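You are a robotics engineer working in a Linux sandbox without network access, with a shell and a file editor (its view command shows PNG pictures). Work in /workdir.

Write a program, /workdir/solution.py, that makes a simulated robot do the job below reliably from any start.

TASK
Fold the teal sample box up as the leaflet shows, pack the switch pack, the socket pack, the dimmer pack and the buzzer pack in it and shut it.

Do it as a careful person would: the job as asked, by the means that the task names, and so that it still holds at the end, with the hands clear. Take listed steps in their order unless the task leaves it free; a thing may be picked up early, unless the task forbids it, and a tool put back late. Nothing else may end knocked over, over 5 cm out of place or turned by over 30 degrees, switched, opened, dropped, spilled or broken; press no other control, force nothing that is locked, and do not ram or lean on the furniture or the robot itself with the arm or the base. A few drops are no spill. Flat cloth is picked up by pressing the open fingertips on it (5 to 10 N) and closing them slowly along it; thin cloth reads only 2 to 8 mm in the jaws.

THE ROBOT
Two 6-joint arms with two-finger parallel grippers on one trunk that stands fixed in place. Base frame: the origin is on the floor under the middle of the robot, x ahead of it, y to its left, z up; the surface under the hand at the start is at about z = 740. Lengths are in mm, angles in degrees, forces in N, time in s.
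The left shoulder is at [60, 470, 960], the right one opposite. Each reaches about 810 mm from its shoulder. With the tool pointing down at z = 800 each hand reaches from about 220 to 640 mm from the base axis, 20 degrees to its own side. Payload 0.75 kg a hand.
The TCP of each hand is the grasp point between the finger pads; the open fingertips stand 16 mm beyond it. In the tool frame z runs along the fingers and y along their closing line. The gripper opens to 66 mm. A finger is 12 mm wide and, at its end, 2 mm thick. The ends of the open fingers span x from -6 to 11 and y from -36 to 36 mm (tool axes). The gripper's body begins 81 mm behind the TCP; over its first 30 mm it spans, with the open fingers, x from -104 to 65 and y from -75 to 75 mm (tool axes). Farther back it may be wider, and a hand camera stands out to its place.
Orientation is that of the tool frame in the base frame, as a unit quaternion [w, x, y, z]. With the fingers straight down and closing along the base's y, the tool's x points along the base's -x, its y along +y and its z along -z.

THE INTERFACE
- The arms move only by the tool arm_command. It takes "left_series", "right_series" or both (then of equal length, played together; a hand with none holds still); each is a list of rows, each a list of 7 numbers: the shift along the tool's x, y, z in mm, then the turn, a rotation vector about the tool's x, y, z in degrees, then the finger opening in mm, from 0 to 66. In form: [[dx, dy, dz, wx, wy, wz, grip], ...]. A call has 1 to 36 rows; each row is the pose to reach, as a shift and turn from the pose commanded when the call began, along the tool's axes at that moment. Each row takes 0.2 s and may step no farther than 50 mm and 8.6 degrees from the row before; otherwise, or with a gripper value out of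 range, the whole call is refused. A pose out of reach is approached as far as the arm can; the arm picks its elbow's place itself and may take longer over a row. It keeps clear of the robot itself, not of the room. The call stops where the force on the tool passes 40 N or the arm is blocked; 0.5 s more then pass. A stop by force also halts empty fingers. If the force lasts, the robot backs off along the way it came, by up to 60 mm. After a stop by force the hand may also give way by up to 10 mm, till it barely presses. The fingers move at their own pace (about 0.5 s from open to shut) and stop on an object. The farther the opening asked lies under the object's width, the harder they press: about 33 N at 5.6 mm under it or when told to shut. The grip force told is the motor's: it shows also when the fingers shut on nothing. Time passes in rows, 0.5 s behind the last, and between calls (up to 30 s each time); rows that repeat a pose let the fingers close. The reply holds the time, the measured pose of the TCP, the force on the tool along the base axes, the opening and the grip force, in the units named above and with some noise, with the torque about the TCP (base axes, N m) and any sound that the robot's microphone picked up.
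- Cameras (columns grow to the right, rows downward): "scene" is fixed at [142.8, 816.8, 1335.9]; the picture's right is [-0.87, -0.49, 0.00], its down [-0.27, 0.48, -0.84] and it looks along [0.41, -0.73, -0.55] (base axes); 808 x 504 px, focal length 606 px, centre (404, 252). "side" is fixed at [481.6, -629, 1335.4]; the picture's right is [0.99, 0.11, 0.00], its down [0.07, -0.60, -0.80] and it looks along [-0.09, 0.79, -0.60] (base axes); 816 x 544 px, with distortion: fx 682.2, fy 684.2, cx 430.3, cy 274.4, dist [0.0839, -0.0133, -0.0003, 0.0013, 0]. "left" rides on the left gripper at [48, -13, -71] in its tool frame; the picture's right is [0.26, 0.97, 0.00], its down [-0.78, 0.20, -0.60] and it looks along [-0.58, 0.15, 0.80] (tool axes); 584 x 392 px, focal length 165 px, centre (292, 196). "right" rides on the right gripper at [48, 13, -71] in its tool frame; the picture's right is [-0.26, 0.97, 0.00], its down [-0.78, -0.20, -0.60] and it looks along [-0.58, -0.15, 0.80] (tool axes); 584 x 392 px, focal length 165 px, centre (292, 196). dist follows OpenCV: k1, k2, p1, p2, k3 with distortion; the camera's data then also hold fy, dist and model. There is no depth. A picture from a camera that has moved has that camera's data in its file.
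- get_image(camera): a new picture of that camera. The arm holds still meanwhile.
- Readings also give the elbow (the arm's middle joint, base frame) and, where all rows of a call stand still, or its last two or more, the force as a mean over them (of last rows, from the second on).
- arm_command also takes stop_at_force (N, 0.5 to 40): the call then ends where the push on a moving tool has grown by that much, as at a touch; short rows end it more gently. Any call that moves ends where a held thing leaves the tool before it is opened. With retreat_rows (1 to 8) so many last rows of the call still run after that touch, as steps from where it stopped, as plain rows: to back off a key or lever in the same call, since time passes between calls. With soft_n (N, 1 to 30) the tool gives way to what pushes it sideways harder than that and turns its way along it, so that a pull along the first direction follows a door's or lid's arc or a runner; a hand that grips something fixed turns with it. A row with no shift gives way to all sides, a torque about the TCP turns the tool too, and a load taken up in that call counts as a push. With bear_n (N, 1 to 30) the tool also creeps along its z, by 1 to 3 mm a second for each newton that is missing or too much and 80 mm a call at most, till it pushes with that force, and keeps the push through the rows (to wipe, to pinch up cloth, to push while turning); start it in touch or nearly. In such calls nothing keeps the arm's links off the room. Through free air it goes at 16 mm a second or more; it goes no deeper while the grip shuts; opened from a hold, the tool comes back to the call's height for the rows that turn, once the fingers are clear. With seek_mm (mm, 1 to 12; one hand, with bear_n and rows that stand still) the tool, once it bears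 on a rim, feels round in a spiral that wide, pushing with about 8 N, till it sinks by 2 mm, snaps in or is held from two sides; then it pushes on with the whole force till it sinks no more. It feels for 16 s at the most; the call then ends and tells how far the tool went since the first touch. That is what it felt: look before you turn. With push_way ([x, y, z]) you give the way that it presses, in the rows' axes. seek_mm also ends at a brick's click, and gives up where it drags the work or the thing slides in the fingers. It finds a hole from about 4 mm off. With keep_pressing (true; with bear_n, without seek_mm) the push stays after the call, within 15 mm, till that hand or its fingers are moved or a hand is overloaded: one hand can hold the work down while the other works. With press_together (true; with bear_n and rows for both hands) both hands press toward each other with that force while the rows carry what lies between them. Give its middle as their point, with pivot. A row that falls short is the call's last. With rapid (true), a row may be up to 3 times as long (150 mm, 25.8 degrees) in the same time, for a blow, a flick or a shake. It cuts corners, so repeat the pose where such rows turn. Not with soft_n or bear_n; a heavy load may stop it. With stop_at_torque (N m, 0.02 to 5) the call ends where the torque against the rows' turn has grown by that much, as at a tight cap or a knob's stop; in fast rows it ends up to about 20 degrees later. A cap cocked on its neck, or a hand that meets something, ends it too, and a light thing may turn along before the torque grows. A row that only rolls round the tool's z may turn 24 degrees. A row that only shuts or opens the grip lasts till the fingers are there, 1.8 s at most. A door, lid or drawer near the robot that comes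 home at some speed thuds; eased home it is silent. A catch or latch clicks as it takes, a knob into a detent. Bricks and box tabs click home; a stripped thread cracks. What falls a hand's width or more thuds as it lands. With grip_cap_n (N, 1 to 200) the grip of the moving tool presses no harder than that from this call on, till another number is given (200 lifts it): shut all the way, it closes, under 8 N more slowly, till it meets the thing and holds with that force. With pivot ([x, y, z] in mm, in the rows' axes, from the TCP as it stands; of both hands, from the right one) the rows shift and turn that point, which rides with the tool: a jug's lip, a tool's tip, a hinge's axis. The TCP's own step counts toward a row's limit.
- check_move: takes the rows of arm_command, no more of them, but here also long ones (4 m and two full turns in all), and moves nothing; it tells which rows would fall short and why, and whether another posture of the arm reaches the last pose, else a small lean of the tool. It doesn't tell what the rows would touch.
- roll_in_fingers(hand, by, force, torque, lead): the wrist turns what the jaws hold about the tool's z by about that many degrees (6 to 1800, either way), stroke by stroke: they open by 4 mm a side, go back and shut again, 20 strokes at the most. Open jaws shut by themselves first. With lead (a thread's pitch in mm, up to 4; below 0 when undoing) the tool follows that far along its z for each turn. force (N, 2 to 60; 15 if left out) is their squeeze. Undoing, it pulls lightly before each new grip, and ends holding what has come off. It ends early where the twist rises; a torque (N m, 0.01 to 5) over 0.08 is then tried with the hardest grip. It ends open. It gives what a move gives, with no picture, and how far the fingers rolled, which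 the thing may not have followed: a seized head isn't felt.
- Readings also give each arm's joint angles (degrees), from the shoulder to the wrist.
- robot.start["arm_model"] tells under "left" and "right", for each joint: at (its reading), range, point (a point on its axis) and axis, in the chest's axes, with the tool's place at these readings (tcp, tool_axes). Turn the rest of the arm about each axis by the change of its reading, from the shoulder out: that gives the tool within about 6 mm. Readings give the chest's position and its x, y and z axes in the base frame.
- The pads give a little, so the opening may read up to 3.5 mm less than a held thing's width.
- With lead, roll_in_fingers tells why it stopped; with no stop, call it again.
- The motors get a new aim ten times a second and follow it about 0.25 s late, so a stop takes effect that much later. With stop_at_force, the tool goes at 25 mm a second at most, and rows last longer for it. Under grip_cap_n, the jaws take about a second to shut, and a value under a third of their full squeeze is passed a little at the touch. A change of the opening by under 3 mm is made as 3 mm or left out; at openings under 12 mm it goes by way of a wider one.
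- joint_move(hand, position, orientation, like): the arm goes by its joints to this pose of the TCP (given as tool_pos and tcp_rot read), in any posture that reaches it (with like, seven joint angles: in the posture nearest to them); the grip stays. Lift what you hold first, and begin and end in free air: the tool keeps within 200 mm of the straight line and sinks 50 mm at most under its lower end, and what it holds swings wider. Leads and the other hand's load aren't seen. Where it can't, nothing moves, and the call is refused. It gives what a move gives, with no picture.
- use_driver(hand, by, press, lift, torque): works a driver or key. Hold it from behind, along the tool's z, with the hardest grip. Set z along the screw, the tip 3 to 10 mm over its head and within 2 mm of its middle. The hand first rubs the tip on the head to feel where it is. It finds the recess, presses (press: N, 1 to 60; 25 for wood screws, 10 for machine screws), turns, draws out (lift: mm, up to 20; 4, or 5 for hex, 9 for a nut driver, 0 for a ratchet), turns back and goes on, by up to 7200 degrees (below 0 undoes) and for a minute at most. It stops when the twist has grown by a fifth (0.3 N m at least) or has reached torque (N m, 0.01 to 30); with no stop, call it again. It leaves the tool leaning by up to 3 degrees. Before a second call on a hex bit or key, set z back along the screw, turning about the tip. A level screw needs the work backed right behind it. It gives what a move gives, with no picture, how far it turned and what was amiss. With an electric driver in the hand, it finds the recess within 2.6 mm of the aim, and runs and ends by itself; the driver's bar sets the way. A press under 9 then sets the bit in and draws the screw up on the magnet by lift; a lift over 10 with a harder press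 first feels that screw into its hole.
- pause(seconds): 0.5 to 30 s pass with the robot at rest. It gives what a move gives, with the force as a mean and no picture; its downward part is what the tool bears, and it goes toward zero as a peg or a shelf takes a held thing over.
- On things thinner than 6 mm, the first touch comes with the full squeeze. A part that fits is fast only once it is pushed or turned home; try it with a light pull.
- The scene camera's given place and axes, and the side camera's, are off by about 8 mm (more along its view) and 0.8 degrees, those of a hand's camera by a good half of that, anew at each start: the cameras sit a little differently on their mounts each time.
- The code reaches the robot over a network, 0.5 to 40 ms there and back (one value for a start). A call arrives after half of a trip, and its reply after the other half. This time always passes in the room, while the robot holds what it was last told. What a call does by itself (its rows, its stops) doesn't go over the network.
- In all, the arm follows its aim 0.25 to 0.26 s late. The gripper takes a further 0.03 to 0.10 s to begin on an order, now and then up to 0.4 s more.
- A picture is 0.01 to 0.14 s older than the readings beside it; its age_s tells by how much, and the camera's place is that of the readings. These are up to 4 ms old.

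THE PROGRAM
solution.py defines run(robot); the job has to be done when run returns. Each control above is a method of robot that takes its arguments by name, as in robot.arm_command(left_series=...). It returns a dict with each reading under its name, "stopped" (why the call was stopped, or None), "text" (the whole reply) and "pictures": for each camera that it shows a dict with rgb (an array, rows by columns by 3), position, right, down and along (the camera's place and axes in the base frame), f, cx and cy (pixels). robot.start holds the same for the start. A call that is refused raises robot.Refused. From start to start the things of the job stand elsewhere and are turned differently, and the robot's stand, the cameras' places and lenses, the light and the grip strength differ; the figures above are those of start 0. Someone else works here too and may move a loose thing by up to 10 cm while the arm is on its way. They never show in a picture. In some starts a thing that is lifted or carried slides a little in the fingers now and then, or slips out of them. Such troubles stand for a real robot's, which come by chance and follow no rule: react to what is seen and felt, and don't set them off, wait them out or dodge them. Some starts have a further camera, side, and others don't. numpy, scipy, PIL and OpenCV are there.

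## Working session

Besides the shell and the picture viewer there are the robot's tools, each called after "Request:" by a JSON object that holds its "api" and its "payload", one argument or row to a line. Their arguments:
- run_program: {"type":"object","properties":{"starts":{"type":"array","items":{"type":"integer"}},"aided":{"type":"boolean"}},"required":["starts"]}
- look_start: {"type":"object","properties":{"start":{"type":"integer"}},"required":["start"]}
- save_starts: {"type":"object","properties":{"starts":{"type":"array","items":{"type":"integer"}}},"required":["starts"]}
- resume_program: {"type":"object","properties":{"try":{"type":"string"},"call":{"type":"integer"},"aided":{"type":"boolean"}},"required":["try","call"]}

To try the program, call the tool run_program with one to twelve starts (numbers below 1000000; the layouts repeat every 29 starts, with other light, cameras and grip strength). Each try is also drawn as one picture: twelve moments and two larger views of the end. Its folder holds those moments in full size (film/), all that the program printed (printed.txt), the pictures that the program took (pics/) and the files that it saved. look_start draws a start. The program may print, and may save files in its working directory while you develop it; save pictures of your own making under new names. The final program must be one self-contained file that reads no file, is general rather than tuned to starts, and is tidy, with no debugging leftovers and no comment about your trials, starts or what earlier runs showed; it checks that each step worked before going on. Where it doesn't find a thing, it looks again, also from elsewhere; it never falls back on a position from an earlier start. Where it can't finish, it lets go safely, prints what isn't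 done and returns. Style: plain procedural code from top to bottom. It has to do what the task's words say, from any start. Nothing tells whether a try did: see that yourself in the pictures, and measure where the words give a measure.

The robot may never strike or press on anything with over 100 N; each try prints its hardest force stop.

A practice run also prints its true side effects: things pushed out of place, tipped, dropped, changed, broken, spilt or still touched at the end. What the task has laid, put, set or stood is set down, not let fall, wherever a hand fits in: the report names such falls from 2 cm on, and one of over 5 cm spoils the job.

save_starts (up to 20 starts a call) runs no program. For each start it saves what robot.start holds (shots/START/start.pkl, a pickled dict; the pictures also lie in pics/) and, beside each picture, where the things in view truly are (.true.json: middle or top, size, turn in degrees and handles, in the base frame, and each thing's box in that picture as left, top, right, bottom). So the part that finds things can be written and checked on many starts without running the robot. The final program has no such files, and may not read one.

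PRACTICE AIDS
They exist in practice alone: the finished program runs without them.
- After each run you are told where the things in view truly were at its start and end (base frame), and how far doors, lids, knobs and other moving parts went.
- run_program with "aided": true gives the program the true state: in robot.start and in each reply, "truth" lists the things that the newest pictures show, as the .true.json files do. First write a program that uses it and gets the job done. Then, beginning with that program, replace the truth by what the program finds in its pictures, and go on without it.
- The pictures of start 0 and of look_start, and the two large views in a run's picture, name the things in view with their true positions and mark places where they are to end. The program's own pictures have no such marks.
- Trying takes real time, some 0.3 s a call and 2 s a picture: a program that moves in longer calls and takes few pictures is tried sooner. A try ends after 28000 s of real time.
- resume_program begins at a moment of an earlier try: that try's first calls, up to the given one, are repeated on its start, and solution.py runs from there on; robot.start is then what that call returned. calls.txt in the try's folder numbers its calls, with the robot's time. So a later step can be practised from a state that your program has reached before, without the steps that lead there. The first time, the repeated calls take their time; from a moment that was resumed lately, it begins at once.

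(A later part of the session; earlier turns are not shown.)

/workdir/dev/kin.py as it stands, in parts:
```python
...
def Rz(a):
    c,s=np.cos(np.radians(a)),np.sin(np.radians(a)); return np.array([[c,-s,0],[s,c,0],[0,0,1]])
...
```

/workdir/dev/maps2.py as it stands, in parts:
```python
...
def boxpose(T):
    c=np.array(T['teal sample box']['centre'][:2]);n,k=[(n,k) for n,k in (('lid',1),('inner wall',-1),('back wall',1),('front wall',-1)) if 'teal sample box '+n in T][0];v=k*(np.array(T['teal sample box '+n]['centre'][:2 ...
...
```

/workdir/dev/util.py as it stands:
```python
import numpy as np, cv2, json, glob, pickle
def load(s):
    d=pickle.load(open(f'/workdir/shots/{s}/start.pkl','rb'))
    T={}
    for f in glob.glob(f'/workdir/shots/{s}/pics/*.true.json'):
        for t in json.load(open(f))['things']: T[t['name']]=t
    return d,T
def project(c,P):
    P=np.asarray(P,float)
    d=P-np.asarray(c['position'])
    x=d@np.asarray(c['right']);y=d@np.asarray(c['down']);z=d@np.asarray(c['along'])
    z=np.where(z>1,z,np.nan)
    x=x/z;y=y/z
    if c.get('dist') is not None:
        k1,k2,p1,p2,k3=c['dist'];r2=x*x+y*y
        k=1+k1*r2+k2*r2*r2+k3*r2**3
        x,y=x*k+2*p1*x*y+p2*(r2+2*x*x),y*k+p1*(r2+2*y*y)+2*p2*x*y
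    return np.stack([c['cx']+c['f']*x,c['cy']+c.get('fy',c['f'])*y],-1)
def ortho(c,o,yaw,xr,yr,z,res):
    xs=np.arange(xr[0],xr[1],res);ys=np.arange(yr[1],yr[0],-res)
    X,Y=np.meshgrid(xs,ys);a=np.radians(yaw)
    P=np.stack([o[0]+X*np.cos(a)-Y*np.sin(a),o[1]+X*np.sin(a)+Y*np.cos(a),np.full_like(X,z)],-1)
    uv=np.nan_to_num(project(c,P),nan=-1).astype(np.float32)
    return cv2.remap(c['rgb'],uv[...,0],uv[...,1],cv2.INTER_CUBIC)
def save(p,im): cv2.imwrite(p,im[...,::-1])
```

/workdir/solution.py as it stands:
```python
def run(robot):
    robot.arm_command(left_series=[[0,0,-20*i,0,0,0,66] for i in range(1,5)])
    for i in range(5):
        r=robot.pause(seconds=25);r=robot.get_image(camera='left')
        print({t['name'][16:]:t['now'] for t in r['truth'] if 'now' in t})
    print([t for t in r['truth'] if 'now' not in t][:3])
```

```bash
cd /workdir; for r in 030 033 034 035; do echo "== $r"; sed -n '/^def run/,$p' runs/${r}_start16/solution.py | cut -c1-220; cut -c1-130 runs/${r}_start16/printed.txt | head -22; done
```

```text
== 030
def run(robot):
    restore(robot)
    try:
        h='left';unhold('right');jgo('right',np.array([330,-300,950.]),DOWN,0);sync()
        shift(h,-1,[385,130,0]);sync()
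        c,d,L=[0,-122.5,0],[0,-1,0],52.5
        jgo(h,*flap(c,d,1)(-10,90,0,66))
        for t1 in (60,90):
            cycle(h,c,d,1,L,max(0,ang('WT')+ang('IW')),t1);sync()
        mark('iw')
        roll(ang('WT')+ang('IW'),-10,22)
        mark('front');shot('right');shot('side')
    finally: dump()
pinch: +[-85 -1 17] -[-83 -1 17] w1.8 | 410 187 -3 z2 t0 LS=90 RS=76 LF=79 RF=66 LB=79 RB=78
moved: +[-108 0 80] -[-68 0 80] w40.0 | 384 132 -0 z2 t0 LS=82 RS=76 LF=79 RF=66 LB=79 RB=78
 close 62: +[-0 -113 3] -[-0 -173 1] w60.5 | 384 133 -0 z2 t0 LS=82 RS=76 LF=79 RF=66 LB=79 RB=78
 up 52 58: +[-0 -113 4] -[-0 -155 41] w55.8 | 384 134 -0 z2 t0 LS=82 RS=76 LF=79 RF=66 LB=79 RB=78 WT=34 IW=16
 rest: +[-1 -113 46] -[-1 -179 47] w65.9 | 384 134 -1 z2 t0 LS=82 RS=76 LF=79 RF=66 LB=79 RB=78 WT=12 IW=1
 close 60: +[-1 -111 3] -[-1 -172 3] w61.9 | 384 134 -1 z2 t0 LS=82 RS=76 LF=79 RF=66 LB=79 RB=78 WT=12 IW=1
 up 61 55: +[-1 -112 5] -[-1 -154 41] w55.4 | 384 134 -1 z2 t0 LS=82 RS=76 LF=79 RF=66 LB=79 RB=78 WT=46 IW=16
 rest: +[-0 -113 44] -[-1 -179 44] w65.9 | 384 137 -1 z2 t0 LS=82 RS=76 LF=79 RF=66 LB=79 RB=78 WT=19 IW=2
MARK iw 199
hold: +[15 32 6] -[15 32 6] w0.0 | 384 137 -1 z1 t0 LS=82 RS=76 LF=79 RF=66 LB=79 RB=78 WT=19
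touch: +[-13 -173 4] -[-13 -173 4] w0.0 | 384 137 -1 z1 t0 LS=82 RS=76 LF=79 RF=66 LB=79 RB=78 WT=19 IW=2
60: +[-7 -86 85] -[-7 -86 85] w0.0 | 384 137 -1 z1 t0 LS=80 RS=69 LF=81 RF=74 LB=79 RB=78 FW=55 WT=44 IW=12
85: +[-10 -35 80] -[-0 -66 57] w40.3 | 384 137 -1 z1 t0 LS=78 RS=70 LF=100 RF=106 LB=79 RB=78 FW=91 WT=42 IW=12
90: +[-9 -24 66] -[3 -68 37] w53.3 | 384 137 -1 z1 t0 LS=78 RS=78 LF=120 RF=118 LB=79 RB=78 FW=95 WT=55 IW=17
STOP stopped in row 2 (right hand): the force on the tool passed its limit at 40 N (the readings are from after the
120: +[-6 -26 62] -[1 -66 43] w45.0 | 384 138 -0 z1 t0 LS=79 RS=79 LF=119 RF=118 LB=79 RB=78 FW=94 WT=45 IW=35
135: +[-4 -28 62] -[1 -62 48] w36.4 | 385 142 -0 z1 t0 LS=79 RS=79 LF=120 RF=122 LB=78 RB=77 FW=95 WT=48 IW=31
MARK w135 213
free: +[-4 -28 61] -[1 -62 48] w36.4 | 385 142 -0 z1 t0 LS=79 RS=79 LF=121 RF=122 LB=78 RB=77 FW=95 WT=49 IW=31
165: +[-2 -34 60] -[-1 -53 57] w19.8 | 386 148 0 z1 t0 LS=79 RS=79 LF=121 RF=121 LB=78 RB=77 FW=94 WT=50 IW=29
180: +[-1 -51 60] -[-1 -51 60] w0.0 | 386 150 0 z2 t0 LS=80 RS=78 LF=104 RF=107 LB=78 RB=77 FW=87 WT=59 IW=21
open: +[-15 -52 73] -[-15 -82 74] w29.9 | 382 170 -2 z2 t0 LS=80 RS=76 LF=84 RF=83 LB=78 RB=77 FW=68 WT=31 IW=15
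== 033
def run(robot):
    restore(robot)
    try:
        sync();roll(ang('WT')+ang('IW'),-10,20)
        mark('front');shot('right');shot('side')
    finally: dump()
hold: +[19 30 6] -[19 30 6] w0.0 | 384 137 -1 z1 t0 LS=82 RS=76 LF=79 RF=66 LB=79 RB=78 WT=19
60: +[-9 -80 88] -[-9 -80 88] w0.0 | 383 137 -0 z1 t0 LS=79 RS=69 LF=82 RF=76 LB=79 RB=78 FW=60 WT=42 IW=12
(70, 50, 12): +[-11 -56 87] -[-3 -90 67] w40.0 | 383 137 -0 z1 t0 LS=78 RS=69 LF=86 RF=84 LB=79 RB=78 FW=76 WT=42 IW=12
(76, 60, 12): +[-11 -42 80] -[0 -82 51] w50.4 | 383 137 -0 z1 t0 LS=78 RS=69 LF=91 RF=98 LB=79 RB=78 FW=85 WT=45 IW=14
(81, 72, 12): +[-10 -31 71] -[2 -75 38] w56.2 | 383 137 -0 z1 t0 LS=80 RS=73 LF=103 RF=113 LB=79 RB=78 FW=92 WT=50 IW=16
(84, 82, 12): +[-10 -28 63] -[2 -73 32] w55.8 | 383 137 -0 z1 t0 LS=80 RS=78 LF=103 RF=116 LB=79 RB=78 FW=92 WT=43 IW=37
(85, 90, 15): +[-7 -24 61] -[3 -70 32] w55.8 | 383 137 -0 z1 t0 LS=81 RS=79 LF=103 RF=116 LB=79 RB=78 FW=92 WT=43 IW=41
(85, 90, 30): +[-6 -27 57] -[2 -69 34] w48.2 | 383 138 -0 z1 t0 LS=81 RS=81 LF=102 RF=116 LB=79 RB=78 FW=92 WT=36 IW=55
(86, 90, 45): +[-6 -28 56] -[-1 -68 39] w43.9 | 383 138 -0 z1 t0 LS=81 RS=82 LF=102 RF=115 LB=79 RB=78 FW=92 WT=30 IW=65
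MARK w135 214
free: +[-6 -30 55] -[-1 -68 39] w42.1 | 383 138 -0 z1 t0 LS=82 RS=83 LF=102 RF=115 LB=79 RB=78 FW=92 WT=28 IW=69
(88, 90, 60): +[-6 -32 54] -[-3 -68 45] w37.8 | 383 138 -0 z1 t0 LS=82 RS=84 LF=100 RF=113 LB=79 RB=78 FW=92 WT=20 IW=80
(89, 90, 75): +[-6 -33 52] -[-5 -68 48] w35.6 | 383 138 -0 z1 t0 LS=82 RS=85 LF=98 RF=112 LB=79 RB=78 FW=91 WT=14 IW=89
(90, 90, 90): +[-12 -66 9] -[-12 -74 10] w8.3 | 382 133 -1 z1 t0 LS=88 RS=88 LF=90 RF=90 LB=78 RB=77 FW=90 WT=61 IW=118
STOP stopped in row 2 (right hand): the force on the tool passed its limit at 44 N (the readings are from after the
open: +[-12 -63 5] -[-12 -85 6] w22.3 | 381 124 -0 z2 t0 LS=88 RS=88 LF=90 RF=90 LB=78 RB=77 FW=90 WT=51 IW=113
MARK front 219
== 034
def run(robot):
    restore(robot)
    try:
        sync();roll(ang('WT')+ang('IW'),-40,18)
        shot('right');shot('side')
    finally: dump()
hold: +[18 32 6] -[18 32 6] w0.0 | 384 137 -1 z1 t0 LS=82 RS=76 LF=79 RF=66 LB=79 RB=78 WT=19
60: +[-40 -78 89] -[-40 -78 89] w0.0 | 384 137 -1 z1 t0 LS=79 RS=69 LF=83 RF=78 LB=79 RB=78 FW=63 WT=40 IW=11
(-64, 84, 32, -94): +[-41 -61 87] -[-35 -91 69] w35.3 | 384 137 -1 z1 t0 LS=78 RS=69 LF=86 RF=83 LB=79 RB=78 FW=75 WT=40 IW=11
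(-54, 76, 36, -84): +[-39 -52 80] -[-32 -83 58] w38.5 | 384 137 -1 z1 t0 LS=78 RS=69 LF=88 RF=92 LB=79 RB=78 FW=82 WT=42 IW=12
(-48, 68, 36, -79): +[-38 -45 74] -[-31 -76 52] w38.5 | 384 137 -1 z1 t0 LS=78 RS=70 LF=95 RF=102 LB=79 RB=78 FW=88 WT=45 IW=14
(-44, 60, 34, -77): +[-38 -40 68] -[-32 -72 46] w38.9 | 384 137 -1 z1 t0 LS=81 RS=74 LF=99 RF=110 LB=79 RB=78 FW=89 WT=55 IW=15
(-42, 52, 32, -76): +[-38 -37 62] -[-32 -70 41] w39.6 | 384 137 -1 z1 t0 LS=84 RS=80 LF=103 RF=117 LB=79 RB=78 FW=91 WT=64 IW=16
(-42, 44, 28, -75): +[-38 -38 51] -[-33 -73 34] w39.2 | 384 137 -1 z1 t0 LS=89 RS=92 LF=99 RF=117 LB=79 RB=78 FW=89 WT=81 IW=20
(-45, 36, 22, -74): +[-38 -38 51] -[-34 -71 38] w35.6 | 384 137 -1 z1 t0 LS=89 RS=92 LF=97 RF=116 LB=79 RB=78 FW=88 WT=81 IW=20
MARK w135 213
free: +[-39 -39 51] -[-34 -71 38] w35.6 | 384 137 -1 z1 t0 LS=89 RS=92 LF=97 RF=116 LB=79 RB=78 FW=88 WT=81 IW=20
(-50, 34, 12, -72): +[-38 -39 51] -[-36 -72 44] w33.1 | 384 137 -1 z1 t0 LS=88 RS=92 LF=92 RF=114 LB=79 RB=78 FW=88 WT=80 IW=22
(-55, 36, 5, -71): +[-38 -41 51] -[-37 -72 47] w32.0 | 384 137 -1 z1 t0 LS=87 RS=92 LF=92 RF=113 LB=79 RB=78 FW=88 WT=77 IW=28
(-59, 38, 0, -70.5): +[-39 -44 51] -[-39 -74 50] w29.5 | 383 136 -1 z1 t0 LS=87 RS=92 LF=91 RF=112 LB=79 RB=78 FW=87 WT=74 IW=33
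MARK shut 217
30: +[-39 -45 51] -[-38 -73 50] w28.4 | 383 136 -1 z1 t0 LS=87 RS=92 LF=90 RF=111 LB=79 RB=78 FW=87 WT=71 IW=38
STOP stopped in row 2 (right hand): the force on the tool passed its limit at 40 N (the readings are from after the
22: +[-38 -41 51] -[-38 -78 50] w37.8 | 383 136 -1 z1 t0 LS=87 RS=87 LF=93 RF=94 LB=79 RB=78 FW=90 WT=71 IW=35
14: +[-34 -47 48] -[-34 -61 47] w14.0 | 386 147 0 z1 t0 LS=90 RS=90 LF=93 RF=93 LB=78 RB=77 FW=91 WT=94 IW=40
MARK slid 220
time_s: 460.8
left_tool_pos: [383.9, 218.1, 848.0]
== 035
def run(robot):
    restore(robot)
    try:
        sync();x,side=-38,18
        def P(y,z,lam,yb): return RP(x,side,[y,z],lam,min(66,(y-yb)/cd(lam)),1)
        go(right=[P(-57,50,0,-71),P(-36,52,10,-71)],grip_cap_n=30);st('a','right')
        for k in ((-32,40,10,-71),(-38,28,6,-71),(-47,22,3,-71),(-54,20,0,-71),(-58,20,0,-71),(-60,20,0,-70.5)):
            servo('right',[P(*k)],1,2);st(str(k),'right');print(S['r']['text'].split('\n')[-2:]) if 'chest' not in S['r']['text'].split('\n')[-2] else 0
        mark('shut');shot('right')
        go(right=[P(-45,20,0,-75)],hold=2);st('open','right')
    finally: dump()
a: +[-37 -36 57] -[-35 -70 51] w35.3 | 386 151 -0 z1 t0 LS=86 RS=86 LF=89 RF=89 LB=78 RB=77 FW=85 WT=71 IW=27
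(-32, 40, 10, -71): +[-37 -30 43] -[-35 -69 35] w39.6 | 385 154 -0 z2 t0 LS=88 RS=88 LF=89 RF=89 LB=78 RB=77 FW=86 WT=80 IW=39
STOP stopped in row 1 (right hand): the held thing left the tool; the commanded pose is now the measured one
(-38, 28, 6, -71): +[-39 -38 31] -[-37 -70 27] w33.1 | 384 152 -0 z1 t0 LS=89 RS=89 LF=89 RF=89 LB=78 RB=77 FW=88 WT=89 IW=52
STOP stopped in row 1 (right hand): the held thing left the tool; the commanded pose is now the measured one
(-47, 22, 3, -71): +[-37 -45 26] -[-37 -69 24] w23.4 | 384 150 0 z1 t0 LS=90 RS=90 LF=90 RF=90 LB=78 RB=77 FW=89 WT=95 IW=59
(-54, 20, 0, -71): +[-37 -52 26] -[-37 -71 25] w19.1 | 384 148 -0 z1 t0 LS=90 RS=90 LF=90 RF=90 LB=78 RB=77 FW=89 WT=94 IW=66
(-58, 20, 0, -71): +[-37 -53 26] -[-37 -70 25] w17.6 | 384 148 -0 z2 t0 LS=90 RS=89 LF=90 RF=90 LB=78 RB=77 FW=89 WT=90 IW=72
(-60, 20, 0, -70.5): +[-37 -54 26] -[-37 -71 26] w17.3 | 384 147 0 z2 t0 LS=89 RS=89 LF=90 RF=90 LB=78 RB=77 FW=89 WT=88 IW=75
MARK shut 233
Traceback (most recent call last):
  File "solution.py", line 389, in run
    go(right=[P(-45,20,0,-75)],hold=2);st('open','right')
    ~~^^^^^^^^^^^^^^^^^^^^^^^^^^^^^^^^
  File "solution.py", line 94, in go
    if (len(P)==1 and gp[0]<0) or gp[1]<0 or (qd<QLO).any() or (qd>QHI).any(): raise RuntimeError(f'{h} at {np.round(p)} gaps {np.
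                                                                               ^^^^^^^^^^^^^^^^^^^^^^^^^^^^^^^^^^^^^^^^^^^^^^^^^^^
RuntimeError: right at [347.  86. 776.] gaps [56. 50.] q [ 68.  70.  27. -17.  76.  71.]
```

```bash
cd /workdir; python3 - <<'E'
import pickle,glob,cv2,numpy as np
L=[]
for f in sorted(glob.glob('runs/0[2-4]*/log.pkl')):
    for i,l in enumerate(pickle.load(open(f,'rb'))):
        if l['cam'] in('left','right'): L.append((f[5:8],i,l))
print(len(L),[(a,i) for a,i,l in L])
sel=L[::max(1,len(L)//12)][:12]
ims=[]
for a,i,l in sel:
    im=l['pic']['rgb'][...,::-1].copy();cv2.putText(im,f'{a} {i} {l["cam"]}',(4,16),0,.5,(0,255,255));ims.append(im)
cv2.imwrite('tmp/a.png',np.vstack([np.hstack(ims[i:i+3]) for i in range(0,12,3)]))
E
```

```text
18 [('020', 0), ('020', 1), ('025', 1), ('027', 0), ('029', 0), ('030', 2), ('032', 1), ('033', 1), ('034', 0), ('035', 0), ('036', 0), ('038', 0), ('039', 0), ('040', 0), ('041', 2), ('044', 2), ('045', 2), ('046', 2)]
```

View /workdir/tmp/a.png

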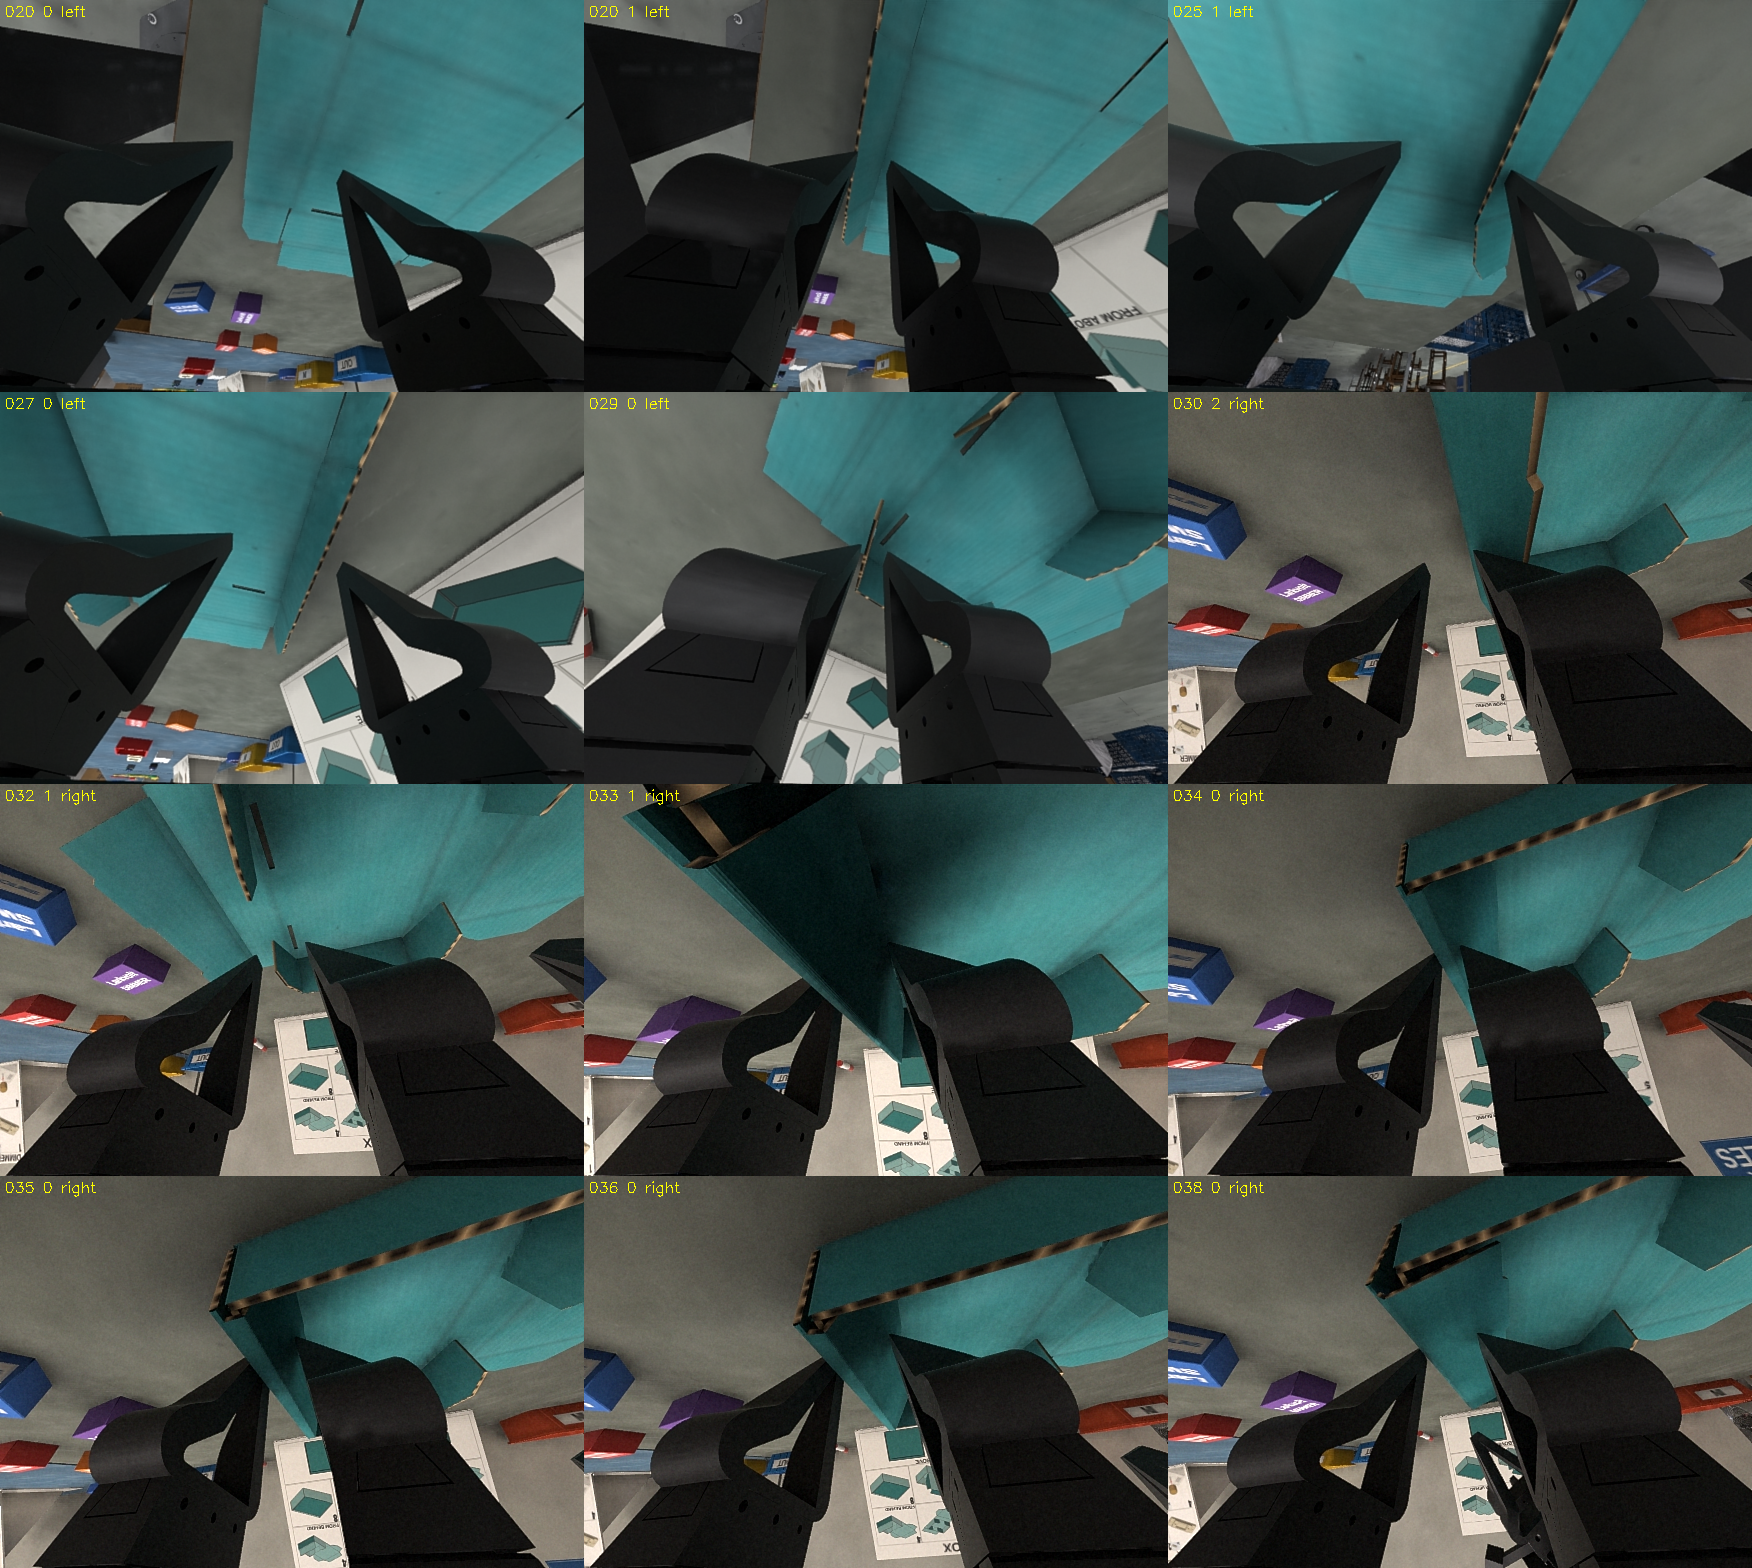

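```bash
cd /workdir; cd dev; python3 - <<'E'
from maps2 import *
import colorsys
for s in range(29):
    d,T=load(s);row=[]
    b=boxpose(T)
    for n,c in d['pictures'].items():
        f=cv2.GaussianBlur(c['rgb'].astype(np.float32),(0,0),1.2)+1
        a=np.log(f[...,0]/f[...,1]);bb=np.log(f[...,2]/f[...,1]);ok=(f.max(2)>50)&(f.max(2)<245)
        H,xe,ye=np.histogram2d(a[ok],bb[ok],25,[[-.3,.3],[-.3,.3]]);H=cv2.GaussianBlur(H,(0,0),1);i,j=np.unravel_index(H.argmax(),H.shape)
        u=np.nan_to_num(project(c,np.c_[np.array([[0,0],[40,40],[-40,40],[0,180],[0,-100]])@Rz(b[2])[:2,:2].T+b[:2],np.full(5,743)]),nan=-1).astype(int)
        col=np.median([f[y,x] for x,y in u if 0<=y<f.shape[0] and 0<=x<f.shape[1]] or [[0,0,0]],0)
        row.append(f"{n[:2]} f{c['f']:.0f} {xe[i]+.012:.2f},{ye[j]+.012:.2f} {col.astype(int).tolist()}")
    if s%3==2 or s==0: print(s,*row,np.round(d['pictures']['scene']['position']))
    if 'leaflet' in T: print(T['leaflet'])
print({c['rgb'].shape+(round(c['f']),) for s in range(29) for n,c in load(s)[0]['pictures'].items() if n in('left','right')})
print(np.ptp([load(s)[0]['pictures']['scene']['position'] for s in range(29)],axis=0),{k:v for k,v in d['pictures']['side'].items() if k!='rgb'})
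E
```

```text
0 sc f606 -0.02,-0.02 [56, 119, 129] ri f165 -0.02,-0.07 [75, 157, 158] le f165 -0.02,-0.07 [59, 118, 123] si f682 -0.02,-0.10 [68, 138, 140] [ 143.  817. 1336.]
2 sc f559 -0.02,-0.05 [62, 133, 138] ri f165 -0.02,-0.10 [67, 136, 135] le f165 -0.07,-0.05 [58, 128, 133] si f571 -0.02,-0.10 [66, 139, 140] [ 208.  653. 1512.]
5 sc f543 0.00,-0.10 [68, 135, 135] ri f165 -0.05,-0.07 [68, 145, 149] le f165 -0.02,-0.07 [61, 125, 128] si f739 -0.14,-0.02 [65, 151, 160] [  99.  718. 1526.]
8 sc f591 0.02,-0.07 [64, 129, 131] ri f165 -0.05,-0.02 [67, 138, 147] le f165 -0.12,0.00 [64, 141, 152] si f684 -0.07,-0.05 [59, 125, 131] [  79. -334. 1557.]
11 sc f656 0.02,-0.10 [61, 123, 122] ri f165 -0.02,-0.14 [81, 162, 157] le f165 0.00,-0.10 [84, 163, 161] si f619 -0.02,-0.07 [82, 175, 177] [  65.  814. 1357.]
{'name': 'leaflet', 'centre': [504.0, 434.0, 873.0], 'size': [420.0, 193.0, 265.0], 'yaw': -61.0, 'tilt': 0, 'foot_top_z': [740.0, 1005.0], 'box': [261, 125, 534, 307]}
14 sc f586 0.00,-0.10 [71, 137, 139] ri f165 0.00,-0.07 [71, 146, 148] le f165 0.00,-0.07 [83, 165, 168] si f683 0.00,-0.12 [70, 140, 137] [ 144.  570. 1654.]
17 sc f692 -0.05,-0.07 [60, 130, 132] ri f165 -0.02,-0.07 [74, 145, 147] le f165 0.00,-0.10 [85, 166, 166] si f667 -0.05,-0.07 [64, 136, 139] [ -82. 1180. 2067.]
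20 sc f509 0.00,-0.07 [65, 136, 138] ri f165 -0.02,-0.07 [64, 132, 135] le f165 -0.07,-0.05 [70, 154, 158] si f739 -0.05,-0.05 [73, 154, 160] [ 138.  678. 1487.]
23 sc f538 -0.12,0.00 [65, 152, 167] ri f165 -0.10,-0.05 [58, 131, 138] le f165 -0.07,-0.02 [66, 139, 147] si f699 -0.02,-0.05 [78, 161, 168] [ 299.  829. 1537.]
{'name': 'leaflet', 'centre': [531.0, 371.0, 873.0], 'size': [420.0, 193.0, 265.0], 'yaw': -40.0, 'tilt': 0, 'foot_top_z': [740.0, 1005.0], 'box': [253, 125, 584, 392]}
26 sc f692 -0.02,-0.07 [62, 128, 131] ri f165 -0.02,-0.07 [67, 138, 140] le f165 -0.02,-0.07 [73, 150, 152] si f631 0.02,-0.10 [71, 141, 141] [1192.  585. 1797.]
{'name': 'leaflet', 'centre': [454.0, 534.0, 873.0], 'size': [420.0, 193.0, 265.0], 'yaw': -53.0, 'tilt': 0, 'foot_top_z': [740.0, 1005.0], 'box': [249, 53, 584, 279]}
{(392, 584, 3, 165)}
[1812.  1815.3  731.5] {'position': array([ 595.4, -962.4, 1305.3]), 'right': array([0.958 , 0.2869, 0.    ]), 'down': array([ 0.1014, -0.3386, -0.9354]), 'along': array([-0.2683,  0.8961, -0.3535]), 'f': 738.6, 'cx': 430.3, 'cy': 274.4, 'fy': 740.7, 'dist': array([ 0.0839, -0.0133, -0.0003,  0.0013,  0.    ]), 'model': 'radial', 'age_s': 0.061}
```

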